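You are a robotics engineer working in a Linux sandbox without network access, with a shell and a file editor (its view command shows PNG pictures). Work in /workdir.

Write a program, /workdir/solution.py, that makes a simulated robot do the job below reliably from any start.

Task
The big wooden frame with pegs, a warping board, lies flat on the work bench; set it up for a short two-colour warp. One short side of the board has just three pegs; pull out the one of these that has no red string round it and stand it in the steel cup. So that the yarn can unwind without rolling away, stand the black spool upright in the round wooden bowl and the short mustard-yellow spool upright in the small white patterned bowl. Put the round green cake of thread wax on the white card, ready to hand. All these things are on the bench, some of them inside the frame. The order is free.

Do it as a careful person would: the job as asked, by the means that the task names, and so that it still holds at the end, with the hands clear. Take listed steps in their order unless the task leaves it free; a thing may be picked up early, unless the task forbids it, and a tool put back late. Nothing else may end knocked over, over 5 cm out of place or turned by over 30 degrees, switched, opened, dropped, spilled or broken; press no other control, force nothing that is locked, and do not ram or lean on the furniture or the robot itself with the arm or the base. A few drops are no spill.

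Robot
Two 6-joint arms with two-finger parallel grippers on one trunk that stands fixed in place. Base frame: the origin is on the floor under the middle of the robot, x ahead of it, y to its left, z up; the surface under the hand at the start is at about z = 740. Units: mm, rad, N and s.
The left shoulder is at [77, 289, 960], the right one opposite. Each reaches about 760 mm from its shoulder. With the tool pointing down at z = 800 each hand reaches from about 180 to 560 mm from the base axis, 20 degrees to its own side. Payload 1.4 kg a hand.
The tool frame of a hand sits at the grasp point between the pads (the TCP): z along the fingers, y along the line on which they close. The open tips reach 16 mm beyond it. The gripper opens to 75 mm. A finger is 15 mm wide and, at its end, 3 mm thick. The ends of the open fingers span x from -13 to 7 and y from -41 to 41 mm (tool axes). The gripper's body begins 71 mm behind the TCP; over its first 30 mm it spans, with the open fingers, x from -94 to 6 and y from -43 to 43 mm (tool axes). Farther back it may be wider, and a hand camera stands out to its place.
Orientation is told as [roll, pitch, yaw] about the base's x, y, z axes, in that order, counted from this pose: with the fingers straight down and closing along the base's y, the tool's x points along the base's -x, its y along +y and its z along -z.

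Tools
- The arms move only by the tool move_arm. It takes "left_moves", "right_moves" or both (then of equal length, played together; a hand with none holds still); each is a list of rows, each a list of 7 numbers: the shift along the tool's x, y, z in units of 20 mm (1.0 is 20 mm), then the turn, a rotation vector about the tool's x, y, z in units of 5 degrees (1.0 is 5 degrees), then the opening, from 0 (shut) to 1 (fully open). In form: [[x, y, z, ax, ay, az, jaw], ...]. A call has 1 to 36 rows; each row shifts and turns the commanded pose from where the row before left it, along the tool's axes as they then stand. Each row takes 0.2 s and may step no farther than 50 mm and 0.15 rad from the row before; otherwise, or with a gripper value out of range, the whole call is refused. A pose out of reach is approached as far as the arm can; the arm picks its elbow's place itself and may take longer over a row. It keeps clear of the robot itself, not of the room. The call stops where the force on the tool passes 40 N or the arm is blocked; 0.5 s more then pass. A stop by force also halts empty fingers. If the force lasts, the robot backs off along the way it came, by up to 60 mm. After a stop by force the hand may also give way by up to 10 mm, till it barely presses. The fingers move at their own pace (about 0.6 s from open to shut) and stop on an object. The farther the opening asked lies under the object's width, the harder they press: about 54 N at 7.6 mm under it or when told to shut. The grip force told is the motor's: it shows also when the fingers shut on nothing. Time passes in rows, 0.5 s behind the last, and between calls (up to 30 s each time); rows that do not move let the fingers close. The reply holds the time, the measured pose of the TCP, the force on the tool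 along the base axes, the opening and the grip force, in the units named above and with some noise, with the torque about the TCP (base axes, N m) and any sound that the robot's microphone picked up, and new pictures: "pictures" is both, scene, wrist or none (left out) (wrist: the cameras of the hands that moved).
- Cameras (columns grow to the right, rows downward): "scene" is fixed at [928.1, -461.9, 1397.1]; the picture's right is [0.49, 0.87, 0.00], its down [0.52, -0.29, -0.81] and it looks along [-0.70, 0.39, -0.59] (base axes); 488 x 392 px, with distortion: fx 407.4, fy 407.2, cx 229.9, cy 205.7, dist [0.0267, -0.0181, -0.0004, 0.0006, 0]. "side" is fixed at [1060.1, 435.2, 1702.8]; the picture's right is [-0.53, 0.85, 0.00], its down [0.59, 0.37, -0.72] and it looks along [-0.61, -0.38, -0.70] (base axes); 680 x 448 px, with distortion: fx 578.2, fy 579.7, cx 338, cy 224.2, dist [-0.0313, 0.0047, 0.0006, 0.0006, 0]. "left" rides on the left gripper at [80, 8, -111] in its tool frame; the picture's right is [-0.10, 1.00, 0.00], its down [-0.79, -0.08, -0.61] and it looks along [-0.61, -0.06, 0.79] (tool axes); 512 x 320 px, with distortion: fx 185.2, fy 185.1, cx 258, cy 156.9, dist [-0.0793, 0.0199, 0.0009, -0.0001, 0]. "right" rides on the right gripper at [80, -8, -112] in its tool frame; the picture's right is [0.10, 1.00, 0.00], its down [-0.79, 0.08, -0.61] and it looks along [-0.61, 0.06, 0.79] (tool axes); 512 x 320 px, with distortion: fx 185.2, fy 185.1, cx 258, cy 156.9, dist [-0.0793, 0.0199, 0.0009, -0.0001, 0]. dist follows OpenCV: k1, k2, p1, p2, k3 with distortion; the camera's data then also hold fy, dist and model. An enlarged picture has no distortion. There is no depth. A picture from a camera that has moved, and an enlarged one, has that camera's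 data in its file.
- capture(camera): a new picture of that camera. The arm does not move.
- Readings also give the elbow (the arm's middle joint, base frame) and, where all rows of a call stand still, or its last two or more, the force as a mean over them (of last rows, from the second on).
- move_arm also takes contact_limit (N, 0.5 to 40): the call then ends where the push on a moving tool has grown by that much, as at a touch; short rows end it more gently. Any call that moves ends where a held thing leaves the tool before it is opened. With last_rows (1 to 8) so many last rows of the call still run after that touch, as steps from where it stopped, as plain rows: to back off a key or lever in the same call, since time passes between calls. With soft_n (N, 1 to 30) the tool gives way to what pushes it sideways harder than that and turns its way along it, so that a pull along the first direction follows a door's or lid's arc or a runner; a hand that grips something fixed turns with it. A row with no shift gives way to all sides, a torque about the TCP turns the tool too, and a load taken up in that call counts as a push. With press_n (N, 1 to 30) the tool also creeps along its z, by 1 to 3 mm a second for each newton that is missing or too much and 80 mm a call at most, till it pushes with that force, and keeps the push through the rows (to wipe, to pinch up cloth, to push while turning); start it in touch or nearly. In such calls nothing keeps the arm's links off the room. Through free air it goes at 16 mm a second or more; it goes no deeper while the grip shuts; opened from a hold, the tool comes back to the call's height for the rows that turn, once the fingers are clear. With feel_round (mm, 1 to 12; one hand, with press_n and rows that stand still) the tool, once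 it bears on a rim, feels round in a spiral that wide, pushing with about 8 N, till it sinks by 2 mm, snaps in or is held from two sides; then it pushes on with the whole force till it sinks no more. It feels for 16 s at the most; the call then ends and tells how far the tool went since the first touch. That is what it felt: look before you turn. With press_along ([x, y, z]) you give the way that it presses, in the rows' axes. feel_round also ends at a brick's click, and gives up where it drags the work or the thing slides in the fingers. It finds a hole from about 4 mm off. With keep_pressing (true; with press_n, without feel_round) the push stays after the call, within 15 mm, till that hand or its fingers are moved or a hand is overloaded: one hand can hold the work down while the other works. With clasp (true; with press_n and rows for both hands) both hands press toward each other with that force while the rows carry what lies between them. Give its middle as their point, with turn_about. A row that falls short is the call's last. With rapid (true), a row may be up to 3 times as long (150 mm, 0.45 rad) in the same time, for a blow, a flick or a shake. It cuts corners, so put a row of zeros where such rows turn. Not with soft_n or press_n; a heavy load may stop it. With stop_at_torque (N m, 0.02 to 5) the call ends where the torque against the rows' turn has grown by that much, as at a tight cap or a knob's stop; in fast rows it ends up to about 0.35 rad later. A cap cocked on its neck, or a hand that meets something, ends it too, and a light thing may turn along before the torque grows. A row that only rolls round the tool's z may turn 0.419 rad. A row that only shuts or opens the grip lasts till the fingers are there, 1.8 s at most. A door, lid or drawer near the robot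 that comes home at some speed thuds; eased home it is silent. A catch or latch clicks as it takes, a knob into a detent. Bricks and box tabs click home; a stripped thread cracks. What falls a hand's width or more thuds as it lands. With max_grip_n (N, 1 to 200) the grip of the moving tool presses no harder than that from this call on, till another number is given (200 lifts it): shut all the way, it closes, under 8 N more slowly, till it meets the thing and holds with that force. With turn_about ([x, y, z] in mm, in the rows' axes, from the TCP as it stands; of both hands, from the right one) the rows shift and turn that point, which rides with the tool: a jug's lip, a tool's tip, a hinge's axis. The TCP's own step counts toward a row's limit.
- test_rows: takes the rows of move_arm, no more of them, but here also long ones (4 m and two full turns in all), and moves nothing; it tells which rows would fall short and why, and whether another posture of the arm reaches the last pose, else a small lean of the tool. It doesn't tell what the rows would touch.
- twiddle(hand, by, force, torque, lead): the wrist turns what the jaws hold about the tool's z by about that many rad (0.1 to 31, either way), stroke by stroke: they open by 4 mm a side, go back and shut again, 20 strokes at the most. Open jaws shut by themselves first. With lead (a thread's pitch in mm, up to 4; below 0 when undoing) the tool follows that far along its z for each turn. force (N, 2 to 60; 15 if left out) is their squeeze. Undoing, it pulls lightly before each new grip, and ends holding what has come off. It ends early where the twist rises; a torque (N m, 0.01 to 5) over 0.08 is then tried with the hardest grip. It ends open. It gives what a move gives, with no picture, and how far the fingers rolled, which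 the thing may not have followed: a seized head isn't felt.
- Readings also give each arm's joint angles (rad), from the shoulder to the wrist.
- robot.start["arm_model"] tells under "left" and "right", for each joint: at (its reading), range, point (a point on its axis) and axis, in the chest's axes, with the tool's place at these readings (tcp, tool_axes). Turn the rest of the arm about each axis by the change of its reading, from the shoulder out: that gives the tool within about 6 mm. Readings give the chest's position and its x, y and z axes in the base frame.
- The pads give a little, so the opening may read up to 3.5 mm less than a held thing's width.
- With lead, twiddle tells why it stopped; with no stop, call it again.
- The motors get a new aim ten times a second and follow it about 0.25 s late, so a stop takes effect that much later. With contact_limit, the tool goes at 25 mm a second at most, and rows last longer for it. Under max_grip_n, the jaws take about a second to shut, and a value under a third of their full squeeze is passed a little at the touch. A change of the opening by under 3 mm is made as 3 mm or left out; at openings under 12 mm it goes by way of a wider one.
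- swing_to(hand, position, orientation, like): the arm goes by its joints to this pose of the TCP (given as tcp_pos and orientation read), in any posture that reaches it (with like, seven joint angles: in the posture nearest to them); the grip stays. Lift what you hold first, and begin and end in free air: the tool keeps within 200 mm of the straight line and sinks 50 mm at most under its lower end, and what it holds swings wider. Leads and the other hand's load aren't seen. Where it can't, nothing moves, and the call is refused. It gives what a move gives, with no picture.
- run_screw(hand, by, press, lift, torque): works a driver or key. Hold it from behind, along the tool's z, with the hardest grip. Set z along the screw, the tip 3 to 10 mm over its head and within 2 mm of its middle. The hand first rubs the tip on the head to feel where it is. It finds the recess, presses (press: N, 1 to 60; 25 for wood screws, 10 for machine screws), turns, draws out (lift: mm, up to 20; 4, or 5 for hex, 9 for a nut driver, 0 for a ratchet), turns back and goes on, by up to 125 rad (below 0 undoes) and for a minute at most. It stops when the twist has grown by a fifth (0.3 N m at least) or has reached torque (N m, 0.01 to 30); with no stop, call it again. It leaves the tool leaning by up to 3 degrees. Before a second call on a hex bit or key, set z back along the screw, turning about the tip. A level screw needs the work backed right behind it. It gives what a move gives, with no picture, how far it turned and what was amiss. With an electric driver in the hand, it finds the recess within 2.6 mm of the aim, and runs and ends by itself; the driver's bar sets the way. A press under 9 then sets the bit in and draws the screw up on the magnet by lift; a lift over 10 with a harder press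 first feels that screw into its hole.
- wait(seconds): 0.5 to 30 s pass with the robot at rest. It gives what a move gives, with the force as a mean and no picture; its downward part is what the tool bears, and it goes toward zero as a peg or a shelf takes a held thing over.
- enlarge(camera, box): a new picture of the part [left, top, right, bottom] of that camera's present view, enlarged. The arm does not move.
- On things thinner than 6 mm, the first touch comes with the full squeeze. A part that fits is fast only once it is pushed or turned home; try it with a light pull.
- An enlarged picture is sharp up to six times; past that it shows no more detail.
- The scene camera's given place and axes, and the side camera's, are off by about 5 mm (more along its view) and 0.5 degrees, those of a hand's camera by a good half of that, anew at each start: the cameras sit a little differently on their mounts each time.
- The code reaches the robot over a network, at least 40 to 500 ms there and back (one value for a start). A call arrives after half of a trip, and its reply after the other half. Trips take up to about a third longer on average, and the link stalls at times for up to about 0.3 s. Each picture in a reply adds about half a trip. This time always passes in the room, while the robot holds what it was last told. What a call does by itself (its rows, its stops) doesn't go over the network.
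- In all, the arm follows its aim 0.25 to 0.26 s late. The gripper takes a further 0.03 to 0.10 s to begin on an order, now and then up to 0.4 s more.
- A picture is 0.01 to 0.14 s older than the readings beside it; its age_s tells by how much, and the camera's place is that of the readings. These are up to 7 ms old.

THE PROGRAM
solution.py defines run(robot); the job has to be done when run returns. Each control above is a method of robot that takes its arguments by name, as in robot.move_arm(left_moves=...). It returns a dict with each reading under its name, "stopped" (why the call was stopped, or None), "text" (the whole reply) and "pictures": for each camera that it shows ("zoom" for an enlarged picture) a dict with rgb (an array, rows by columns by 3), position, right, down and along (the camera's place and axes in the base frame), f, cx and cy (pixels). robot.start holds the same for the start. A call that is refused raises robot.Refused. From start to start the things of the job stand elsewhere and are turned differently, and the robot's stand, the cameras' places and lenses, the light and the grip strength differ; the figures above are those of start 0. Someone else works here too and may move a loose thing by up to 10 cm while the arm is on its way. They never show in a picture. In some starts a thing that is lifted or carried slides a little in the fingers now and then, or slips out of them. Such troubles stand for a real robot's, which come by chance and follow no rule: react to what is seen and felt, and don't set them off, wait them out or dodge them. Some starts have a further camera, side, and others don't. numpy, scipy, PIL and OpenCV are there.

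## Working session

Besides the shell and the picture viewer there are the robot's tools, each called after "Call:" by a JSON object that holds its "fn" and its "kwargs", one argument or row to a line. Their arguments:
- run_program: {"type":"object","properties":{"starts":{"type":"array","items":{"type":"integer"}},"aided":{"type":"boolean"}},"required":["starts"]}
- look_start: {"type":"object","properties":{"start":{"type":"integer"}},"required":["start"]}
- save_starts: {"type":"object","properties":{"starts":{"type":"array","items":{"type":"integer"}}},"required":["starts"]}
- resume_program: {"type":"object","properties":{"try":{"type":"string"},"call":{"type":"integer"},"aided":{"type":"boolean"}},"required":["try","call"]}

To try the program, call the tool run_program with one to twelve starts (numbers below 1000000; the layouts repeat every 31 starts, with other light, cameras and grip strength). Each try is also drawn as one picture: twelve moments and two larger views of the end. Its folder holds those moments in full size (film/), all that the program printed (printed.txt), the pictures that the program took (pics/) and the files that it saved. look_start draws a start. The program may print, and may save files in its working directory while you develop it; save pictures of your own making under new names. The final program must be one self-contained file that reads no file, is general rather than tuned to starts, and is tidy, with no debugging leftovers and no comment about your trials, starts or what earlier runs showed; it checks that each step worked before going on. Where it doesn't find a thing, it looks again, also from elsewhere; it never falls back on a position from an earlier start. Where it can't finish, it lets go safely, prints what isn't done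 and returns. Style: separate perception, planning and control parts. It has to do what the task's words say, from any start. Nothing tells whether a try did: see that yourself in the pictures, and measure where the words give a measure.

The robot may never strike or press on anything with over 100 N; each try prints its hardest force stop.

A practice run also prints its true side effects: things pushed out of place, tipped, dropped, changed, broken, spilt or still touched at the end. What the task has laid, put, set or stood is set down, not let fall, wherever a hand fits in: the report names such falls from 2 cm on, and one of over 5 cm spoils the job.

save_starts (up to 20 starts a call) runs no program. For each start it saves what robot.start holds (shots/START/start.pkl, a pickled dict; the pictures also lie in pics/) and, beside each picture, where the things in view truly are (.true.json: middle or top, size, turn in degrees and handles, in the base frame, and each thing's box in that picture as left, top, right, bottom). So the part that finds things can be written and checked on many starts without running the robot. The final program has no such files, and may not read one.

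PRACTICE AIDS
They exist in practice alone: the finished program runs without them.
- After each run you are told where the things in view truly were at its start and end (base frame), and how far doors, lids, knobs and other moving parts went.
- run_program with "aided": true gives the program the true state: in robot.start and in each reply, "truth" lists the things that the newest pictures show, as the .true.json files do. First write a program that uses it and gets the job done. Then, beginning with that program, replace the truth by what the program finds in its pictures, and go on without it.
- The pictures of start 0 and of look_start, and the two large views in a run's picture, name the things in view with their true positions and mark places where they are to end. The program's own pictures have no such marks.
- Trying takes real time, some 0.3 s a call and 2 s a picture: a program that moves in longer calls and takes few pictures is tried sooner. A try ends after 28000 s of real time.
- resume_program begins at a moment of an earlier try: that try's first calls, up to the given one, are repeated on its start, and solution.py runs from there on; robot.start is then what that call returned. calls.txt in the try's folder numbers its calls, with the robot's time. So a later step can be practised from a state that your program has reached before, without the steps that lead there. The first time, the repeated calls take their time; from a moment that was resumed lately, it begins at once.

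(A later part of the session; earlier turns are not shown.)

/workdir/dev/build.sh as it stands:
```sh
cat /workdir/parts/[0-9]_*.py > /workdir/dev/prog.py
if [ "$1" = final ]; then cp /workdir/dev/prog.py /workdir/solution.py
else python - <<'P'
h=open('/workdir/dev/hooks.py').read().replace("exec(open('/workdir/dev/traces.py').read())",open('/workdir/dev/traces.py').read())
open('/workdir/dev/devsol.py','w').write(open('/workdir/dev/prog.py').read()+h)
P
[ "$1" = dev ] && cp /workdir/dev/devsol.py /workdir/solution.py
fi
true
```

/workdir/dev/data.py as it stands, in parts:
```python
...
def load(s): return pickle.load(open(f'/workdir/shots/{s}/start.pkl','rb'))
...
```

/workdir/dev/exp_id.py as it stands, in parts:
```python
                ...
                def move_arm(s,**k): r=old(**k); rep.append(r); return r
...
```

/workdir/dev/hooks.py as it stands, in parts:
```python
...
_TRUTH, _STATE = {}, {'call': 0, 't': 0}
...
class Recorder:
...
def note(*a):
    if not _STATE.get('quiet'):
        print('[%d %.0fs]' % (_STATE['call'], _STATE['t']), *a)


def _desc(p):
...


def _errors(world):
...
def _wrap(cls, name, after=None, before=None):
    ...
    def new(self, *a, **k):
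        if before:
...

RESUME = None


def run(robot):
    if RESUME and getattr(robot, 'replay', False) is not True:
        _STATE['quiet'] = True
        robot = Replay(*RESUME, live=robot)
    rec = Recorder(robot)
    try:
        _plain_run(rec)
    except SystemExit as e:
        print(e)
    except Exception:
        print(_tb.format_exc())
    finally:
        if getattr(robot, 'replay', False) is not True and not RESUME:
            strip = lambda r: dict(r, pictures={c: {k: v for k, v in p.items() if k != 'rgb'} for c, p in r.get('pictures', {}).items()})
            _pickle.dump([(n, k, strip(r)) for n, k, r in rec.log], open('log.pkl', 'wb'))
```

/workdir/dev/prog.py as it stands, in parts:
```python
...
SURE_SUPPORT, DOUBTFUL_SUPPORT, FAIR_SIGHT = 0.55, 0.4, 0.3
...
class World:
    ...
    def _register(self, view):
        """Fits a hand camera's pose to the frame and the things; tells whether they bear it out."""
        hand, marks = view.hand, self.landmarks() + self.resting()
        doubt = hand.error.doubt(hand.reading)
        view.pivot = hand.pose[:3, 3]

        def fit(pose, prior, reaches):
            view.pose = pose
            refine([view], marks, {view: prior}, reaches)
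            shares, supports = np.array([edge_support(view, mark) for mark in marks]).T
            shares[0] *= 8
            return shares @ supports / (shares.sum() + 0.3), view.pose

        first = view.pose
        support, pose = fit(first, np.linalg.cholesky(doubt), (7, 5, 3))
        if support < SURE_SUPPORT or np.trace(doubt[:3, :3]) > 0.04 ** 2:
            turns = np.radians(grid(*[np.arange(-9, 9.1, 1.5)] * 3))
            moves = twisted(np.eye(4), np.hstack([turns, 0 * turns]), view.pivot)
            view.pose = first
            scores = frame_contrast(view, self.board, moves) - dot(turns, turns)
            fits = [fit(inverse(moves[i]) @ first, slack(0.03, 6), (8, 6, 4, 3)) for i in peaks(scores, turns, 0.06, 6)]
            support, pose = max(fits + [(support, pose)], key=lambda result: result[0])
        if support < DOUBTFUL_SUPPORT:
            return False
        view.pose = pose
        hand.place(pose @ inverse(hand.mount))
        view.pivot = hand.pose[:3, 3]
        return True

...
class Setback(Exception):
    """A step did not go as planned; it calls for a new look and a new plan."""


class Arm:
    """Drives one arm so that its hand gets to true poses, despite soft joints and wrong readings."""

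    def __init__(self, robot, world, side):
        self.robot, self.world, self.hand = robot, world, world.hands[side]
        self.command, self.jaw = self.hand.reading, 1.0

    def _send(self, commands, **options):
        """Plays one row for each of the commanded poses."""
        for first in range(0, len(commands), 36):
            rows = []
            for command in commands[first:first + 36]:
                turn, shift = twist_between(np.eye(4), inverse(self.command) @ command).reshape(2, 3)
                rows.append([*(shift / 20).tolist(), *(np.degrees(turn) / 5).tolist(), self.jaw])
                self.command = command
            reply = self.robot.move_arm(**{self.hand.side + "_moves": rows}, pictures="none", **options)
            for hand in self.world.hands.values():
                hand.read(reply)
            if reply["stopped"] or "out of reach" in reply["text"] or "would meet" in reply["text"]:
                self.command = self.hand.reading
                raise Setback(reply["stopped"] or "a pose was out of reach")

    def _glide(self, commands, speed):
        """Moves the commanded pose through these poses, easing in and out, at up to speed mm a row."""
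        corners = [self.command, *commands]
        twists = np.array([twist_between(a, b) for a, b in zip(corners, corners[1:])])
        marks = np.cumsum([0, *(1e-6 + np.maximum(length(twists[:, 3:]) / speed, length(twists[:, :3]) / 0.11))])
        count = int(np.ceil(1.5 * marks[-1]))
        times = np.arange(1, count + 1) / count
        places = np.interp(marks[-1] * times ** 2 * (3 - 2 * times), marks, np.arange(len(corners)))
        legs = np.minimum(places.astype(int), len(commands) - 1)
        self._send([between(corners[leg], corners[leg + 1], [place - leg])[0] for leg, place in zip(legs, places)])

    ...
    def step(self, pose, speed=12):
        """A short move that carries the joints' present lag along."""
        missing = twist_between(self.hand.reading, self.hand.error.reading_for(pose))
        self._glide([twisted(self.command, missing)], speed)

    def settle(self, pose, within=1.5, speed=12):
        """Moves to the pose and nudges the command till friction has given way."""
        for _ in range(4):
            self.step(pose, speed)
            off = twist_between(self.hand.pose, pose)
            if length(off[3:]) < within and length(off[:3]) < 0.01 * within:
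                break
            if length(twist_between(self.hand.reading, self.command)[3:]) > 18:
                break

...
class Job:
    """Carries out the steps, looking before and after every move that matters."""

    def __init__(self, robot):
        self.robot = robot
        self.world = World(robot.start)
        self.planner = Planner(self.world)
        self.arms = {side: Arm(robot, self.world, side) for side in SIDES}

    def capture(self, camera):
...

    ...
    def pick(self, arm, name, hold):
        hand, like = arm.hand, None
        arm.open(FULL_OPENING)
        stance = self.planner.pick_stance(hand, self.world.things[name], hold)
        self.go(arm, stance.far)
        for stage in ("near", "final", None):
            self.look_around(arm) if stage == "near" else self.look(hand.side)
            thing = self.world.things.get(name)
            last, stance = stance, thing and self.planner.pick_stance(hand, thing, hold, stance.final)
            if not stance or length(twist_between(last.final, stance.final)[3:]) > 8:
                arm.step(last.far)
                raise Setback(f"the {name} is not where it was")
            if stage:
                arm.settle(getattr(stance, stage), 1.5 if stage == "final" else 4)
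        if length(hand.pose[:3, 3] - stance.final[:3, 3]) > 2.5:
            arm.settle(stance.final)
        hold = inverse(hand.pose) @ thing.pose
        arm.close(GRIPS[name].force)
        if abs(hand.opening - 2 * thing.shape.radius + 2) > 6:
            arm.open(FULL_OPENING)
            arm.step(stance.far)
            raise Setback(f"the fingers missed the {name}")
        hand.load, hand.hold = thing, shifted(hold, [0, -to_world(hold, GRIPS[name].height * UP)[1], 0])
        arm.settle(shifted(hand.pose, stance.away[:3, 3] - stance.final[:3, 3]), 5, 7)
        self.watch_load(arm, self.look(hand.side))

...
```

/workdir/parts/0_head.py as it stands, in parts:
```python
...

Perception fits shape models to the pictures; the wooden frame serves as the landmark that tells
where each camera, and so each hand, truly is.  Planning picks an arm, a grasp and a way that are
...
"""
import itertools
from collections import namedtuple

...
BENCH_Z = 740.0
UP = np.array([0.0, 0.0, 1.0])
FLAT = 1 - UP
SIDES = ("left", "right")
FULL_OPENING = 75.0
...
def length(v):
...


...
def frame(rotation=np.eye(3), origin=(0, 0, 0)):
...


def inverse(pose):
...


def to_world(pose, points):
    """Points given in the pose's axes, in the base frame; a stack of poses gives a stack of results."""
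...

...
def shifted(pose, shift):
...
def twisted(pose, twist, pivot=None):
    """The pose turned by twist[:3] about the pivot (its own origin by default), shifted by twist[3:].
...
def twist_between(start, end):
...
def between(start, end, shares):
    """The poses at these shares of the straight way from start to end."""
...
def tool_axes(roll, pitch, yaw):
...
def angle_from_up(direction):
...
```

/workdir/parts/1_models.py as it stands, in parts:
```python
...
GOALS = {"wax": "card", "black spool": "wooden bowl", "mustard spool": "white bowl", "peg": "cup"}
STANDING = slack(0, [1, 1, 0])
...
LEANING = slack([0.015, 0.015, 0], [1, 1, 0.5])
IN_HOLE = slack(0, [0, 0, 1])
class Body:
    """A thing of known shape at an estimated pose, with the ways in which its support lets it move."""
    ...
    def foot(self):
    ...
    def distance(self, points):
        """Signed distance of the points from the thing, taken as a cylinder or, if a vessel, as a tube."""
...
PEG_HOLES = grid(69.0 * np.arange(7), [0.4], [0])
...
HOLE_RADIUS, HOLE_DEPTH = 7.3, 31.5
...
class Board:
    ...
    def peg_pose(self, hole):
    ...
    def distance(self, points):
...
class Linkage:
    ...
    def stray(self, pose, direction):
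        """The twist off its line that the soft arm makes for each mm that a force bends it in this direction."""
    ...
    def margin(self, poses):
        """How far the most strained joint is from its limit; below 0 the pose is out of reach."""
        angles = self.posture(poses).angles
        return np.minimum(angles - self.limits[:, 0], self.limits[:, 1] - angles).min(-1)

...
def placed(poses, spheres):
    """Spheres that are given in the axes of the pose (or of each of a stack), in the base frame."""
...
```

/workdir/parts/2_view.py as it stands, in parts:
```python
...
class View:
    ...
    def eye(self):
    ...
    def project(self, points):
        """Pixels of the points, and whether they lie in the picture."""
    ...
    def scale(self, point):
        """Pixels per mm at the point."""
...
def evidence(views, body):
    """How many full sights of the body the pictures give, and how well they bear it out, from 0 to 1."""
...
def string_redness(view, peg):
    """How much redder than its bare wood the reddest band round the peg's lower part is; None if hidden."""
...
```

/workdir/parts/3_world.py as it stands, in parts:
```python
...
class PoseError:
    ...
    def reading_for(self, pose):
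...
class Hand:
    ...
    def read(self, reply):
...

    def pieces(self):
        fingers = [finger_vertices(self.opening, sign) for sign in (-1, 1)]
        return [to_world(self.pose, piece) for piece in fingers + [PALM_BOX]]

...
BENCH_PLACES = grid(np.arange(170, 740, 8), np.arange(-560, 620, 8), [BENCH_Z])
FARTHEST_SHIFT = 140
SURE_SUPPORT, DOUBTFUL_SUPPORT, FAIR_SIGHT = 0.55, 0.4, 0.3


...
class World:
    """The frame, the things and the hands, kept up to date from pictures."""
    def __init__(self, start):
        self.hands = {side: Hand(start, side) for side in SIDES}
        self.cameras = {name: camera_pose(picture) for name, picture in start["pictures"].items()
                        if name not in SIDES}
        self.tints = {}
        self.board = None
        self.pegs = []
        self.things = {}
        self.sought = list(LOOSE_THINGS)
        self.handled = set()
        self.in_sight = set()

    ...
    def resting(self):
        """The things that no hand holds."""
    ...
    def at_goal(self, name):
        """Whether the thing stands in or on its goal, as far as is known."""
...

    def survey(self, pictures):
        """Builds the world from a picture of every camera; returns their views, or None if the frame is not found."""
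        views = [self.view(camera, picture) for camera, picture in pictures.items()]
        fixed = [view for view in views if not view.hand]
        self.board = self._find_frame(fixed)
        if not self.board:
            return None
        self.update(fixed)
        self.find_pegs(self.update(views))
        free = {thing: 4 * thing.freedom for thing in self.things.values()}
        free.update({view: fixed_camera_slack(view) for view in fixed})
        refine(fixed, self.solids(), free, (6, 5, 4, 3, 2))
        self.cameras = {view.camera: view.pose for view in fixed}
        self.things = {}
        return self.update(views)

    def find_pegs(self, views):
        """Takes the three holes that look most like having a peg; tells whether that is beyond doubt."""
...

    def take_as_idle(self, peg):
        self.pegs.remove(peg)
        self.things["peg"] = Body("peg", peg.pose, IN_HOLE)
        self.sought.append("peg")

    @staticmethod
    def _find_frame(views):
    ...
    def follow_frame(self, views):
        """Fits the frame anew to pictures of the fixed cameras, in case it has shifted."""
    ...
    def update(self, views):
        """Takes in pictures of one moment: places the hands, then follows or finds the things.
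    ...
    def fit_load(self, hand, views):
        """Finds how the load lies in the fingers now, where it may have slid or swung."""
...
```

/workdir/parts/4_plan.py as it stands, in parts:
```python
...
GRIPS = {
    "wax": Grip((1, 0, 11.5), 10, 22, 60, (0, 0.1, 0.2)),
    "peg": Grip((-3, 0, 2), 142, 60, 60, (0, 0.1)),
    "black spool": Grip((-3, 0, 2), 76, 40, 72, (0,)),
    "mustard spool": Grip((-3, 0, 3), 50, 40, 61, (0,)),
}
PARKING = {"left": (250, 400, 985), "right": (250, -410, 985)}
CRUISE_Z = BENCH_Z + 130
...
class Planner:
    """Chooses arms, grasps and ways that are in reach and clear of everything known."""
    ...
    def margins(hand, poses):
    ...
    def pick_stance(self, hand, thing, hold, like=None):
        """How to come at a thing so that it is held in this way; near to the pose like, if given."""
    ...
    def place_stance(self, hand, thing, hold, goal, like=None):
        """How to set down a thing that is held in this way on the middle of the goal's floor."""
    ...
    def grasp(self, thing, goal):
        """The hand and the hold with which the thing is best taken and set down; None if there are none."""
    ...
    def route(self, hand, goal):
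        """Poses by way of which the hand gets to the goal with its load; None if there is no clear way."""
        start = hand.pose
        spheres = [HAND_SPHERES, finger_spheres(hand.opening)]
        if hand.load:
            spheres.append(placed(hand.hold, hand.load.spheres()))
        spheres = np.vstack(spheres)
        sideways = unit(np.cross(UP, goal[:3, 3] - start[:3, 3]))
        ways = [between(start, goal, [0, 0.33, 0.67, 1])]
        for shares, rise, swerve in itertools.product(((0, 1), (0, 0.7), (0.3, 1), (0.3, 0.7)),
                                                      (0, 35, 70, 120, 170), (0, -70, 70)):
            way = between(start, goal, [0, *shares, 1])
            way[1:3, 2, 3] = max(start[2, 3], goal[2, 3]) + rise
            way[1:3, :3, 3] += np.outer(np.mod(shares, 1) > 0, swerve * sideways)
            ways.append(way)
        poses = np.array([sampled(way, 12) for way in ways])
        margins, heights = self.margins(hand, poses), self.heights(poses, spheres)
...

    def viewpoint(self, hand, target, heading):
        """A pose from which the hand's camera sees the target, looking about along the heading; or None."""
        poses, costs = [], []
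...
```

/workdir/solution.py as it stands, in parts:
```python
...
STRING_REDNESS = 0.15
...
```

```bash
cd /workdir; cp parts/5_control.py dev/old_control.py; cat > parts/5_control.py <<'EOF'


# ======================================================================================
# Control
# ======================================================================================

class Setback(Exception):
    """A step did not go as planned; it calls for a new look and a new plan."""


def required(value, complaint):
    if value is None:
        raise Setback(complaint)
    return value


class Arm:
    """Drives one arm so that its hand gets to true poses, despite soft joints and wrong readings."""

    PULL_LEAD, PULL_TWIST = 17, 0.3

    def __init__(self, robot, world, side):
        self.robot, self.world, self.hand = robot, world, world.hands[side]
        self.command, self.jaw = self.hand.reading, 1.0

    def _send(self, commands, **options):
        """Plays one row for each of the commanded poses."""
        for first in range(0, len(commands), 36):
            poses = [self.command, *commands[first:first + 36]]
            steps = [twist_between(np.eye(4), inverse(a) @ b) for a, b in zip(poses, poses[1:])]
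            rows = [[*(step[3:] / 20).tolist(), *(np.degrees(step[:3]) / 5).tolist(), self.jaw] for step in steps]
            try:
                reply = self.robot.move_arm(**{self.hand.side + "_moves": rows}, pictures="none", **options)
            except self.robot.Refused as refusal:
                raise Setback(f"a move was refused: {refusal}") from refusal
            for hand in self.world.hands.values():
                hand.read(reply)
            cut_short = reply["stopped"] or "out of reach" in reply["text"] or "would meet" in reply["text"]
            self.command = self.hand.reading if cut_short else poses[-1]
            if self.hand.load and not self.hand.grips(self.hand.load):
                self.world.lose_load(self.hand)
                raise Setback("it slipped out of the fingers")
            if cut_short:
                raise Setback(reply["stopped"] or "a pose was out of reach")

    def _glide(self, commands, speed):
        """Moves the commanded pose through these poses, easing in and out, at up to speed mm a row."""
        corners = [self.command, *commands]
        twists = np.array([twist_between(a, b) for a, b in zip(corners, corners[1:])])
        marks = np.cumsum([0, *(1e-6 + np.maximum(length(twists[:, 3:]) / speed, length(twists[:, :3]) / 0.11))])
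        count = int(np.ceil(1.5 * marks[-1]))
        times = np.arange(1, count + 1) / count
        places = np.interp(marks[-1] * times ** 2 * (3 - 2 * times), marks, np.arange(len(corners)))
        legs = np.minimum(places.astype(int), len(commands) - 1)
        self._send([between(corners[leg], corners[leg + 1], [place - leg])[0] for leg, place in zip(legs, places)])

    def lag(self):
        return length(self.command[:3, 3] - self.hand.reading[:3, 3])

    def travel(self, way):
        """A move through free air."""
        self._glide([self.hand.error.reading_for(pose) for pose in way], 28 if self.hand.load else 40)
        if self.lag() > 18:
            self.command = self.hand.reading

    def step(self, pose, speed=12):
        """A short move that carries the joints' present lag along."""
        missing = twist_between(self.hand.reading, self.hand.error.reading_for(pose))
        self._glide([twisted(self.command, missing)], speed)

    def settle(self, pose, within=1.5, speed=12):
        """Moves to the pose and nudges the command till friction has given way."""
        for _ in range(4):
            self.step(pose, speed)
            off = twist_between(self.hand.pose, pose)
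            if (length(off[3:]) < within and length(off[:3]) < 0.01 * within) or self.lag() > 18:
                break

    def lower_to_touch(self, depth):
        """Goes straight down in small steps, by up to that depth, till the hand stays behind."""
        top = self.hand.pose[2, 3]
        for sunk in range(2, depth + 1, 2):
            self._send([shifted(self.command, -2 * UP)])
            if sunk - (top - self.hand.pose[2, 3]) > 3.5:
                break

    def work_loose(self):
        """Draws a tight peg out with a light pull while twisting it to and fro, so that the frame stays put."""
        hand, start, axis, pivot = self.hand, self.hand.pose, self.hand.load.axis, self.hand.load.middle
        lag = self.PULL_LEAD
        for stroke in range(80):
            risen = (hand.pose[:3, 3] - start[:3, 3]) @ axis
            tight = lag > 0.55 * self.PULL_LEAD
            if risen > HOLE_DEPTH + 20 and not tight:
                return
            turn = (-1) ** stroke * self.PULL_TWIST * tight
            aim = twisted(start, np.append(turn * axis, (risen + self.PULL_LEAD) * axis), pivot)
            reading = hand.error.reading_for(aim)
            self._glide([twisted(reading, 0.8 * lag * hand.linkage.stray(reading, axis))], 8)
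            lag = (aim[:3, 3] - hand.pose[:3, 3]) @ axis
        raise Setback("it does not come out of its hole")

    def open(self, opening):
        self.hand.load, self.jaw = None, opening / FULL_OPENING
        self._send([self.command] * 2)

    def close(self, force):
        self.jaw = 0.0
        self._send([self.command] * 3, max_grip_n=force)


class Eyes:
    """Takes the pictures from which the world is kept up to date."""

    def __init__(self, robot, world):
        self.robot, self.world, self.latest = robot, world, {}

    def pictures(self, cameras):
        return {camera: self.robot.capture(camera=camera)["pictures"][camera] for camera in cameras}

    def views(self, pictures):
        views = [self.world.view(camera, picture) for camera, picture in pictures.items()]
        self.latest.update({view.camera: view for view in views})
        return views

    def look(self, *cameras):
        """Updates the world from these cameras; returns the views that could be placed."""
        return self.world.update(self.views(self.pictures(cameras)))

    def look_for(self, name, hand):
        """Looks with the hand's camera, and with the fixed ones if that is not enough; tells if the thing is seen."""
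        views = self.look(hand.side)
        if name not in self.world.in_sight:
            self.world.update(views + self.views(self.pictures(self.world.cameras)))
        return name in self.world.in_sight

    def close_ups(self, cameras, point, radius):
        """Enlarged pictures of the point's surroundings, from those of the cameras that have it in view."""
        views = []
        for view in map(self.latest.get, cameras):
            pixel, inside = view.project(point)
            if inside:
                half = max(radius * view.scale(point), view.size[1] / 12)
                box = np.clip([pixel - half, pixel + half], 0, view.size).astype(int).ravel().tolist()
                picture = self.robot.enlarge(camera=view.camera, box=box)["pictures"]["zoom"]
                views.append(self.world.view(view.camera, picture, enlarged=True))
        return views

    def check_load(self, hand, thorough=True):
        """Finds how the load lies in the fingers, from the hand's latest picture and from close-ups."""
        close_ups = self.close_ups(self.world.cameras if thorough else (), hand.load.middle,
                                   0.6 * hand.load.shape.height + 35)
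        self.world.fit_load(hand, [self.latest[hand.side], *close_ups])


LOOKOUTS = (("left", (430, 80), -0.5), ("right", (400, -350), 0), ("left", (480, 300), 0), ("right", (450, -120), 0.5))
ATTEMPTS, ROUNDS = 5, 3


class Job:
    """Carries out the steps, looking before and after every move that matters."""

    def __init__(self, robot):
        self.robot = robot
        self.world = World(robot.start)
        self.planner = Planner(self.world)
        self.eyes = Eyes(robot, self.world)
        self.arms = {side: Arm(robot, self.world, side) for side in SIDES}
        self.vacated = []

    def run(self):
        if self.survey():
            for _ in range(ROUNDS):
                for name in GOALS:
                    self.see_to(name)
                self.stand_back()
                if not self.undone():
                    break
        for name in self.undone():
            print(f"Not done: the {name} is not at the {GOALS[name]}.")

    def undone(self):
        return [name for name in GOALS if not self.world.at_goal(name)]

    # Moving about

    def go(self, arm, pose):
        """Takes the hand to the pose along a clear way, with the other arm out of the way."""
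        for other in self.arms.values():
            if other is not arm:
                self.park(other)
        arm.travel(required(self.planner.route(arm.hand, pose), "there is no clear way"))

    def park(self, arm):
        pose = frame(tool_axes(0, 0, 0), PARKING[arm.hand.side])
        if length(arm.hand.pose[:3, 3] - pose[:3, 3]) > 50:
            arm.travel(required(self.planner.route(arm.hand, pose), "there is no clear way back"))

    def rise(self, arm):
        """Lifts the hand clear of what it was working at; a hand that holds nothing opens first."""
        if not arm.hand.load and arm.jaw == 0:
            arm.open(FULL_OPENING)
        arm.step(self.planner.way_up(arm.hand))

    def stand_back(self):
        """Parks the arms and looks over the whole bench."""
        for arm in self.arms.values():
            self.persist(self.park, arm)
        self.eyes.look(*self.world.cameras)

    def persist(self, step, *arguments, attempts=2):
        """Runs the step till it works, getting clear and looking anew after each setback."""
        for _ in range(attempts):
            try:
                return step(*arguments)
            except Setback as setback:
                print(f"Setback in {step.__name__}: {setback}.")
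            for arm in self.arms.values():
                with contextlib.suppress(Setback):
                    self.rise(arm)
            self.eyes.look(*SIDES, *self.world.cameras)

    # Finding things

    def survey(self):
        """Builds the world from the first pictures, or else from new ones with the hands elsewhere."""
        pictures = self.robot.start["pictures"]
        for rise in (0, 40, 80):
            if self.world.survey(self.eyes.views(pictures)):
                return True
            for side, arm in self.arms.items():
                with contextlib.suppress(Setback):
                    arm.travel([frame(tool_axes(0, 0, 0), PARKING[side] + rise * UP)])
            pictures = self.eyes.pictures(pictures)
        print("The frame was not found.")
        return False

    def lookouts(self, places):
        """Takes an empty hand's camera to each of the places in turn, and yields what is seen from there."""
        for side, target, heading in places:
            arm = self.arms[side]
            pose = not arm.hand.load and self.planner.viewpoint(arm.hand, target, heading)
            if pose is not None and pose is not False:
                self.go(arm, pose)
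                yield self.eyes.look(side, *self.world.cameras)

    def find(self, name):
        """The thing, looked for from other places if it is not known."""
        if name == "peg" and name not in self.world.sought:
            self.tell_pegs_apart()
        sweep = self.lookouts((side, (*place, BENCH_Z), heading) for side, place, heading in LOOKOUTS)
        while name not in self.world.things:
            required(next(sweep, None), f"the {name} is nowhere to be seen")
        return self.world.things[name]

    def tell_pegs_apart(self):
        """Finds the peg without a string, from close-ups of the fixed cameras or else of a hand's."""
        self.park(self.arms["left"])
        row = to_world(self.world.board.pose, PEG_HOLES)
        sweep = self.lookouts((side, row[hole], heading) for hole in (3, 1, 5)
                              for side, heading in (("right", 0.9), ("left", -0.9)))
        views = self.eyes.look(*self.world.cameras)
        while True:
            if self.world.find_pegs(views):
                cameras = [view.camera for view in views]
                close_ups = [self.eyes.close_ups(cameras, peg.foot + (HOLE_DEPTH + 33) * peg.axis, 45)
                             for peg in self.world.pegs]
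                if self.world.single_out_idle_peg(close_ups):
                    return
            views = required(next(sweep, None), "the strings on the pegs cannot be made out")

    # Handling things

    def see_to(self, name):
        self.persist(self.transfer, name, attempts=ATTEMPTS)
        for arm in self.arms.values():
            if arm.hand.load:
                self.persist(self.put_aside, arm)

    def transfer(self, name):
        """Takes the thing to its goal, from wherever it is now."""
        arm = next((arm for arm in self.arms.values() if arm.hand.load), None)
        if not arm:
            thing, goal = self.find(name), self.find(GOALS[name])
            if self.world.at_goal(name):
                return
            hand, hold = required(self.planner.grasp(thing, goal), f"the {name} cannot be taken")
            arm = self.arms[hand.side]
            self.pick(arm, name, hold)
        self.place(arm, GOALS[name])
        self.confirm(arm, name)

    def sighted(self, name, hand):
        """The thing as it is seen now; one that is not seen where it should be is forgotten."""
        if not self.eyes.look_for(name, hand):
            self.world.things.pop(name, None)
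            raise Setback(f"the {name} is not to be seen where it was")
        return self.world.things[name]

    @staticmethod
    def revised(old, new, name):
        if not new or length(new.final[:3, 3] - old.final[:3, 3]) > 15:
            raise Setback(f"the {name} is not where it was")
        return new

    def pick(self, arm, name, hold):
        hand = arm.hand
        stance = required(self.planner.pick_stance(hand, self.world.things[name], hold), "there is no grasp")
        arm.open(FULL_OPENING)
        self.go(arm, stance.far)
        for stage, within in (("near", 4), ("final", 1.5), ("final", 2.5)):
            thing = self.sighted(name, hand)
            stance = self.revised(stance, self.planner.pick_stance(hand, thing, hold, stance.final), name)
            if length((hand.pose - getattr(stance, stage))[:3, 3]) > within:
                arm.settle(getattr(stance, stage), within)
        self.world.handled.add(name)
        arm.close(GRIPS[name].force)
        if not hand.grips(thing):
            raise Setback(f"the fingers missed the {name}")
        hand.take(thing)
        if thing.freedom is IN_HOLE:
            arm.work_loose()
            self.world.follow_frame(self.eyes.views(self.eyes.pictures(self.world.cameras)))
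        else:
            self.vacated.append(thing.middle * FLAT + BENCH_Z * UP)
            arm.settle(shifted(hand.pose, stance.away[:3, 3] - stance.final[:3, 3]), 5, 7)
        self.eyes.look(hand.side)
        self.eyes.check_load(hand, thorough=thing.freedom is IN_HOLE)

    def place(self, arm, goal_name):
        hand = arm.hand

        def plan(like=None):
            goal = self.world.things.get(goal_name)
            return goal and self.planner.place_stance(hand, hand.load, hand.hold, goal, like)

        self.find(goal_name)
        stance = plan()
        if not stance:
            self.put_aside(arm)
            raise Setback(f"the {goal_name} cannot be reached with this grasp")
        self.go(arm, stance.far)
        before = self.world.things[goal_name].foot
        if length(self.sighted(goal_name, hand).foot - before) > 15:
            raise Setback(f"the {goal_name} is not where it was")
        for stage in ("near", "low"):
            self.eyes.check_load(hand)
            stance = required(plan(stance.final), f"there is no room at the {goal_name}")
            arm.settle(*((stance.near, 3) if stage == "near" else (shifted(stance.final, 14 * UP), 2)))
            before = self.world.things[goal_name].foot
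            self.eyes.look_for(goal_name, hand)
            goal = self.world.things.get(goal_name)
            if not goal or length(goal.foot - before) > 10:
                raise Setback(f"the {goal_name} is not where it was")
        self.eyes.check_load(hand, thorough=False)
        self.set_down(arm, required(plan(stance.final), f"there is no room at the {goal_name}"), goal)

    def set_down(self, arm, stance, goal):
        """Lowers the load the last bit till it stands, lets go and draws the hand away."""
        thing = arm.hand.load
        arm.step(shifted(stance.final, 4 * UP), 5)
        arm.lower_to_touch(14)
        thing.pose = frame(origin=thing.foot * FLAT + goal.floor * UP)
        thing.freedom = LEANING if goal.shape.floor else STANDING
        arm.open(GRIPS[thing.name].release)
        arm.step(stance.away)

    def confirm(self, arm, name):
        """Checks that the thing has stayed at its goal, from a better place if need be."""
        if not self.eyes.look_for(name, arm.hand):
            self.park(arm)
            self.sighted(name, arm.hand)
        if not self.world.at_goal(name):
            raise Setback(f"the {name} has not stayed at the {GOALS[name]}")

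    def put_aside(self, arm):
        """Sets the load down on a place of the bench from which something has been taken."""
        hand = arm.hand
        spots = [Body("card", frame(origin=place)) for place in reversed(self.vacated)]
        plans = ((self.planner.place_stance(hand, hand.load, hand.hold, spot), spot) for spot in spots
                 if all(thing.distance(spot.foot + 10 * UP) > 30 for thing in self.world.resting()))
        stance, spot = required(next((plan for plan in plans if plan[0]), None), "there is no place to set it down")
        self.go(arm, stance.far)
        self.eyes.look(hand.side)
        arm.settle(stance.near, 3)
        self.set_down(arm, stance, spot)


def run(robot):
    Job(robot).run()
EOF
python - <<'EOF'
import re
p='/workdir/parts/0_head.py'; s=open(p).read()
s=s.replace("import itertools\n","import contextlib\nimport itertools\n"); open(p,'w').write(s)
p='/workdir/parts/3_world.py'; s=open(p).read()
s=s.replace('''    def pieces(self):
        fingers = [finger_vertices''','''    def grips(self, thing):
        """Whether the shut fingers stand as far apart as the thing is wide."""
        return abs(self.opening - 2 * thing.shape.radius) < 6

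    def take(self, thing):
        """Makes the thing the hand's load; the fingers have centred it between them."""
        hold = inverse(self.pose) @ thing.pose
        at_pads = to_world(hold, -hold[:3, 2] @ hold[:3, 3] * UP)
        self.load, self.hold = thing, shifted(hold, [0, -at_pads[1], 0])

    def pieces(self):
        fingers = [finger_vertices''')
s=s.replace('''    def survey(self, pictures):
        """Builds the world from a picture of every camera; returns their views, or None if the frame is not found."""
        views = [self.view(camera, picture) for camera, picture in pictures.items()]
        fixed = [view for view in views if not view.hand]
        self.board = self._find_frame(fixed)
        if not self.board:
            return None
''','''    def survey(self, views):
        """Builds the world from a view of every camera; tells whether the frame was found."""
        fixed = [view for view in views if not view.hand]
        self.board = self._find_frame(fixed)
        if not self.board:
            return False
''')
s=s.replace('''        self.things = {}
        return self.update(views)
''','''        self.things = {}
        self.update(views)
        return True
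''')
s=s.replace('''    def take_as_idle(self, peg):
        self.pegs.remove(peg)
        self.things["peg"] = Body("peg", peg.pose, IN_HOLE)
        self.sought.append("peg")
''','''    def single_out_idle_peg(self, close_ups):
        """Given close-ups of each peg: if just two of them show a string, makes the third a loose thing."""
        bare = [peg for peg, views in zip(self.pegs, close_ups)
                if all((string_redness(view, peg) or 0) < STRING_REDNESS for view in views)]
        if len(bare) == 1:
            self.pegs.remove(bare[0])
            self.things["peg"] = Body("peg", bare[0].pose, IN_HOLE)
            self.sought.append("peg")
        return len(bare) == 1

    def lose_load(self, hand):
        del self.things[hand.load.name]
        hand.load = None
''')
s=s.replace("FARTHEST_SHIFT = 140\n","FARTHEST_SHIFT = 140\nSTRING_REDNESS = 0.5\n")
open(p,'w').write(s)
p='/workdir/parts/4_plan.py'; s=open(p).read()
s=s.replace('''    def viewpoint(self, hand, target, heading):''','''    def way_up(self, hand):
        """The pose straight above the hand at which it and its load are clear, as far as it is in reach."""
        lowest = hand.load.foot[2] if hand.load else hand.pose[2, 3]
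        poses = between(hand.pose, shifted(hand.pose, max(CRUISE_Z + 40 - lowest, 0) * UP), np.linspace(0, 1, 12))
        return poses[max(np.cumprod(self.margins(hand, poses) > 0.02).sum() - 1, 0)]

    def viewpoint(self, hand, target, heading):''')
open(p,'w').write(s)
EOF
cat > dev/traces.py <<'EOF'
def _after_update(w, r, dt, views):
    note('look', ','.join(v.camera for v in views), 'UNUSED' if len(r) < len(views) else '', 'cpu %.1f' % dt, 'MISSING %s' % [n for n in w.sought if n not in w.things] if len(w.things) < len(w.sought) else '', 'sight', ','.join(n[:5] for n in w.in_sight), '|', _errors(w))
_wrap(World, 'update', _after_update)
_wrap(World, 'fit_load', lambda w, r, dt, hand, views: note('load support %.2f' % r, 'hold', hand.hold[:3, 3], 'tilt %.1f' % np.degrees(angle_from_up(hand.load.axis)), 'open', hand.opening, _errors(w).split(hand.load.name[:5])[-1][:30]))
_wrap(Arm, 'settle', lambda a, r, dt, pose, *x, **k: note('settle', _desc(pose), 'off', twist_between(pose, a.hand.pose)[3:], np.degrees(twist_between(pose, a.hand.pose)[:3]), 'lag', twist_between(a.command, a.hand.reading)[3:]))
_wrap(Arm, 'travel', lambda a, r, dt, way: note('travel', a.hand.side, _desc(way[-1]), 'off', twist_between(way[-1], a.hand.pose)[3:]))
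_wrap(Arm, 'close', lambda a, r, dt, *x: note('closed', a.hand.opening))
_wrap(Arm, 'work_loose', lambda a, r, dt, *x: note('pulled'), lambda a: note('pull'))
_wrap(Arm, 'lower_to_touch', lambda a, r, dt, *x: note('touched', a.hand.load.foot))
_wrap(World, 'follow_frame', lambda w, r, dt, *x: note('frame moved', twist_between(_STATE['frame'], w.board.pose) * [57, 57, 57, 1, 1, 1]), lambda w, *x: _STATE.update(frame=w.board.pose))
_wrap(World, 'find_pegs', lambda w, r, dt, views: note('pegs', r, np.array([evidence(views, Body('fixed peg', w.board.peg_pose(h)))[1] for h in range(7)]) * 10))
_wrap(World, 'single_out_idle_peg', before=lambda w, cu: note('redness', [[None if string_redness(v, p) is None else round(float(string_redness(v, p)), 2) for v in vs] for p, vs in zip(w.pegs, cu)]))
_wrap(Job, 'transfer', before=lambda j, *a: note('==== transfer', a))
_wrap(Job, 'run', after=lambda j, r, dt: _STATE.update(summary='undone %s cpu %.0f calls %d' % (j.undone(), dt, _STATE['call'])))
EOF
python - <<'EOF'
p='/workdir/dev/hooks.py'; s=open(p).read()
s=s.replace("""    if not _STATE.get('quiet'):
        print('[%d %.0fs]' % (_STATE['call'], _STATE['t']), *a)
""","""    if not _STATE.get('quiet'):
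        print('[%d %.0fs]' % (_STATE['call'], _STATE['t']), *a, file=_STATE.get('out'), flush=True)
""")
s=s.replace("""    rec = Recorder(robot)
""","""    rec = Recorder(robot)
    if getattr(robot, 'replay', False) is not True:
        _STATE['out'] = open('trace.txt', 'w')
""")
s=s.replace("""    finally:
""","""    finally:
        print(_STATE.get('summary'))
""")
s=s.replace("""RESUME = None
""","""RESUME = None
_print = print
def print(*a, **k):
    if 'file' not in k and _STATE.get('out'):
        note(*a)
    _print(*a, **k)
""")
open(p,'w').write(s)
EOF
sh dev/build.sh dev; python -c "import sys; sys.path.insert(0,'dev'); import devsol"; cat dev/t_survey.py dev/data.py
```

```text
from tools import *; import sys,time
noside=len(sys.argv)>2
for s in eval(sys.argv[1]):
    d=load(s); T=truth(s); t0=time.time()
    if noside: del d['pictures']['side']
    W=World(d); ok=W.survey(d['pictures']); t1=time.time()
    if not W.board: print(s,'NO FRAME'); continue
    V=[W.view(c,p) for c,p in d['pictures'].items()]
    off=Body('peg',W.board.peg_pose(1)).middle-T['peg']['centre']; yaw=np.arctan2(W.board.pose[1,0],W.board.pose[0,0])+np.radians(.15)
    o=''
    for n in LOOSE_THINGS:
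        b=W.things.get(n); t=T.get(NM[n])
        if not b: o+=f' | {n} MISSING'; continue
        e=length(((b.foot-off-T['peg']['centre'])@spin(yaw*UP)+T['peg']['centre']-t['centre'])[:2]) if t else -1
        o+=' | %s %.1f%s %.2f'%(n[:3],e,' BAD' if e>5 else '',evidence(V,b)[1])
    print(s,ok,'t %.1f'%(t1-t0),'frame',np.array([edge_support(v,W.board)[1] for v in V]),'pegs',[int(round(to_local(W.board.pose,p.foot)[0]/69)) for p in W.pegs],np.array([evidence(V,p)[1] for p in W.pegs]),o,flush=True)
sheet([show(v,W.solids(),2,True) for v in V],'../viz/a.png')
import pickle,json,glob,numpy as np
def load(s): return pickle.load(open(f'/workdir/shots/{s}/start.pkl','rb'))
def names(things):
    T={}
    for t in things:
        if 'centre' in t and 'size' in t:
            n=t['name']
            if n=='yarn spool': n='black' if t['size'][2]>95 else 'mustard'
            n={'idle peg':'peg','steel cup':'cup','wooden bowl':'wood','patterned bowl':'white','wax cake':'wax','warp card':'card'}.get(n,n)
            T[n]=t
    return T
def truth(s):
    T={}
    for f in glob.glob(f'/workdir/shots/{s}/pics/*.true.json'): T.update(names(json.load(open(f))['things']))
    return T
```

```bash
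cd /workdir; python - <<'EOF'
p='/workdir/parts/3_world.py'; s=open(p).read()
s=s.replace('''        if support < DOUBTFUL_SUPPORT:
            return False
        view.pose = pose
''','''        if support < DOUBTFUL_SUPPORT:
            view.pose = first
            return False
        view.pose = pose
''')
open(p,'w').write(s)
EOF
sh dev/build.sh dev; python -m pyflakes dev/prog.py 2>&1 | head
```

```text
python3.13: No module named pyflakes
```

Call:
{"fn": "run_program", "kwargs": {
  "starts": [1,2],
  "aided": true
}}

```text
start 1: the program ran to its end; ended at 899 s after 679 calls; force stops 0; side effects: none; picture: runs/010_start1/film.png
truly, at the start (base frame, mm): idle peg middle [430.0, -144.0, 863.0], turned -90.0 degrees; steel cup top [410.0, 100.0, 744.0], turned -90.0 degrees; yarn spool middle [420.0, 260.0, 797.0], turned -90.0 degrees; wooden bowl top [550.0, 190.0, 747.0], turned -90.0 degrees; yarn spool middle [358.0, -245.0, 779.0], turned 26.0 degrees; patterned bowl top [372.0, -353.0, 744.0], turned -110.0 degrees; wax cake middle [470.0, 0.0, 748.0], turned -90.0 degrees; warp card middle [560.0, 70.0, 740.0], turned -86.0 degrees; steel cup middle [410.0, 100.0, 798.0], turned -90.0 degrees; patterned bowl middle [372.0, -353.0, 768.0], turned -110.0 degrees; wooden bowl middle [550.0, 190.0, 770.0], turned -90.0 degrees; warping board middle [565.0, 295.0, 776.0], turned -90.0 degrees; old warp slip middle [565.0, -75.0, 740.0], its own corners [[533.0, -9.0, 740.0], [522.0, -135.0, 740.0], [597.0, -142.0, 740.0], [608.0, -15.0, 740.0]], 100% lying open; zero key middle [612.0, -501.0, 775.0], slid to -0.0 (shut 0.0, open 4.0); end counter middle [600.0, -520.0, 757.0], turned -90.0 degrees; count key middle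 [612.0, -535.0, 775.0], slid to -0.0 (shut 0.0, open 4.0)
truly, at the end (base frame, mm): idle peg middle [420.0, 91.0, 829.0], turned -66.0 degrees; steel cup top [410.0, 100.0, 744.0], turned -90.0 degrees; yarn spool middle [552.0, 188.0, 803.0], turned -97.0 degrees; wooden bowl top [550.0, 190.0, 747.0], turned -90.0 degrees; yarn spool middle [370.0, -347.0, 783.0], turned 32.0 degrees; patterned bowl top [372.0, -349.0, 744.0], turned -111.0 degrees; wax cake middle [560.0, 69.0, 749.0], turned -89.0 degrees; warp card middle [559.0, 70.0, 740.0], turned -86.0 degrees; patterned bowl middle [372.0, -349.0, 768.0], turned -111.0 degrees; start ring middle [528.0, 437.0, 743.0], turned -90.0 degrees; steel cup middle [410.0, 100.0, 798.0], turned -90.0 degrees; idle peg middle [362.0, 743.0, 840.0], turned -90.0 degrees; warping board middle [564.0, 295.0, 776.0], turned -90.0 degrees; shuttle drawer middle [437.0, 457.0, 626.0], slid to 0.0 (shut 0.0, open 300.0); idle peg middle [431.0, 743.0, 841.0], turned -90.0 degrees; wooden bowl middle [550.0, 190.0, 770.0], turned -90.0 degrees
truly, parts that move: zero key slides from 0 (shut) to 4 (open) mm: -0 at the start, -0 to -0 on the way, -0 at the end; count key slides from 0 (shut) to 4 (open) mm: -0 at the start, -0 to -0 on the way, -0 at the end; tool drawer slides from 0 (shut) to 300 (open) mm: 0 at the start, 0 to 0 on the way, 0 at the end; shuttle drawer slides from 0 (shut) to 300 (open) mm: 0 at the start, 0 to 0 on the way, 0 at the end
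Setback in new: the wax is not where it was.
Setback in new: the wax is not to be seen where it was.
Setback in new: the wax is nowhere to be seen.
Setback in new: the wax is nowhere to be seen.
Setback in new: the wax is nowhere to be seen.
Setback in new: the peg has not stayed at the cup.
Setback in new: the wax is nowhere to be seen.
Setback in new: the wax is nowhere to be seen.
Setback in new: the wax is nowhere to be seen.
Setback in new: the wax is nowhere to be seen.
Setback in new: the wax is nowhere to be seen.
Setback in new: it slipped out of the fingers.
Setback in new: the peg is not where it was.
Setback in new: the peg cannot be taken.
Setback in new: the peg cannot be taken.
Setback in new: the peg cannot be taken.
Setback in new: the peg cannot be taken.
Setback in new: the wax is nowhere to be seen.
Setback in new: the wax is nowhere to be seen.
Setback in new: the wax is nowhere to be seen.
Setback in new: the wax is nowhere to be seen.
Setback in new: the wax is nowhere to be seen.
Setback in new: the peg cannot be taken.
Setback in new: the peg cannot be taken.
Setback in new: the peg cannot be taken.
Setback in new: the peg cannot be taken.
Setback in new: the peg cannot be taken.
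Not done: the wax is not at the card.
Not done: the peg is not at the cup.
undone ['wax', 'peg'] cpu 149 calls 679

start 2: the program ran to its end; ended at 721 s after 663 calls; force stops 0; side effects: none; picture: runs/010_start2/film.png
truly, at the start (base frame, mm): idle peg middle [430.0, -144.0, 863.0], turned -90.0 degrees; steel cup top [410.0, 100.0, 744.0], turned -90.0 degrees; yarn spool middle [420.0, 260.0, 797.0], turned -90.0 degrees; wooden bowl top [550.0, 190.0, 747.0], turned -90.0 degrees; yarn spool middle [283.0, -323.0, 779.0], turned 94.0 degrees; patterned bowl top [461.0, -311.0, 744.0], turned -173.0 degrees; wax cake middle [470.0, 0.0, 748.0], turned -90.0 degrees; warp card middle [560.0, 70.0, 740.0], turned -86.0 degrees; steel cup middle [410.0, 100.0, 798.0], turned -90.0 degrees; wooden bowl middle [550.0, 190.0, 770.0], turned -90.0 degrees; patterned bowl middle [461.0, -311.0, 768.0], turned -173.0 degrees; warping board middle [565.0, 295.0, 776.0], turned -90.0 degrees; old warp slip middle [565.0, -75.0, 740.0], its own corners [[533.0, -9.0, 740.0], [522.0, -135.0, 740.0], [597.0, -142.0, 740.0], [608.0, -15.0, 740.0]], 100% lying open; spare peg middle [615.0, 293.0, 753.0], turned -90.0 degrees; zero key middle [612.0, -501.0, 775.0], slid to -0.0 (shut 0.0, open 4.0); spare peg middle [615.0, 323.0, 753.0], turned -90.0 degrees
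truly, at the end (base frame, mm): idle peg middle [414.0, 105.0, 832.0], turned -60.0 degrees; steel cup top [410.0, 100.0, 744.0], turned -90.0 degrees; yarn spool middle [553.0, 187.0, 803.0], turned -97.0 degrees; wooden bowl top [550.0, 190.0, 747.0], turned -90.0 degrees; yarn spool middle [464.0, -312.0, 783.0], turned 43.0 degrees; patterned bowl top [461.0, -311.0, 744.0], turned -173.0 degrees; wax cake middle [562.0, 69.0, 749.0], turned -112.0 degrees; warp card middle [560.0, 70.0, 740.0], turned -86.0 degrees; patterned bowl middle [461.0, -311.0, 768.0], turned -173.0 degrees; start ring middle [528.0, 437.0, 743.0], turned -90.0 degrees; steel cup middle [410.0, 100.0, 798.0], turned -90.0 degrees; idle peg middle [362.0, 743.0, 840.0], turned -90.0 degrees; warping board middle [564.0, 295.0, 776.0], turned -90.0 degrees; shuttle drawer middle [437.0, 457.0, 626.0], slid to 0.0 (shut 0.0, open 300.0); idle peg middle [431.0, 743.0, 841.0], turned -90.0 degrees; zero key middle [612.0, -501.0, 775.0], slid to -0.0 (shut 0.0, open 4.0)
truly, parts that move: zero key slides from 0 (shut) to 4 (open) mm: -0 at the start, -0 to -0 on the way, -0 at the end; tool drawer slides from 0 (shut) to 300 (open) mm: 0 at the start, 0 to 0 on the way, 0 at the end; count key slides from 0 (shut) to 4 (open) mm: -0 at the start, -0 to -0 on the way, -0 at the end; shuttle drawer slides from 0 (shut) to 300 (open) mm: 0 at the start, 0 to 0 on the way, 0 at the end
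Setback in new: the wax is not to be seen where it was.
Setback in new: the wax is nowhere to be seen.
Setback in new: the wax is nowhere to be seen.
Setback in new: the wax is nowhere to be seen.
Setback in new: the wax is nowhere to be seen.
Setback in new: the mustard spool is not where it was.
Setback in new: the peg has not stayed at the cup.
Setback in new: the peg cannot be taken.
Setback in new: the peg cannot be taken.
Setback in new: the peg cannot be taken.
Setback in new: the peg cannot be taken.
Setback in new: the wax is nowhere to be seen.
Setback in new: the wax is nowhere to be seen.
Setback in new: the wax is nowhere to be seen.
Setback in new: the wax is nowhere to be seen.
Setback in new: the wax is nowhere to be seen.
Setback in new: the peg cannot be taken.
Setback in new: the peg cannot be taken.
Setback in new: the peg cannot be taken.
Setback in new: the peg cannot be taken.
Setback in new: the peg cannot be taken.
Setback in new: the wax is nowhere to be seen.
Setback in new: the wax is nowhere to be seen.
Setback in new: the wax is nowhere to be seen.
Setback in new: the wax is nowhere to be seen.
Setback in new: the wax is nowhere to be seen.
Setback in new: the peg cannot be taken.
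Setback in new: the peg cannot be taken.
Setback in new: the peg cannot be taken.
Setback in new: the peg cannot be taken.
Setback in new: the peg cannot be taken.
Not done: the wax is not at the card.
Not done: the peg is not at the cup.
undone ['wax', 'peg'] cpu 136 calls 663
```

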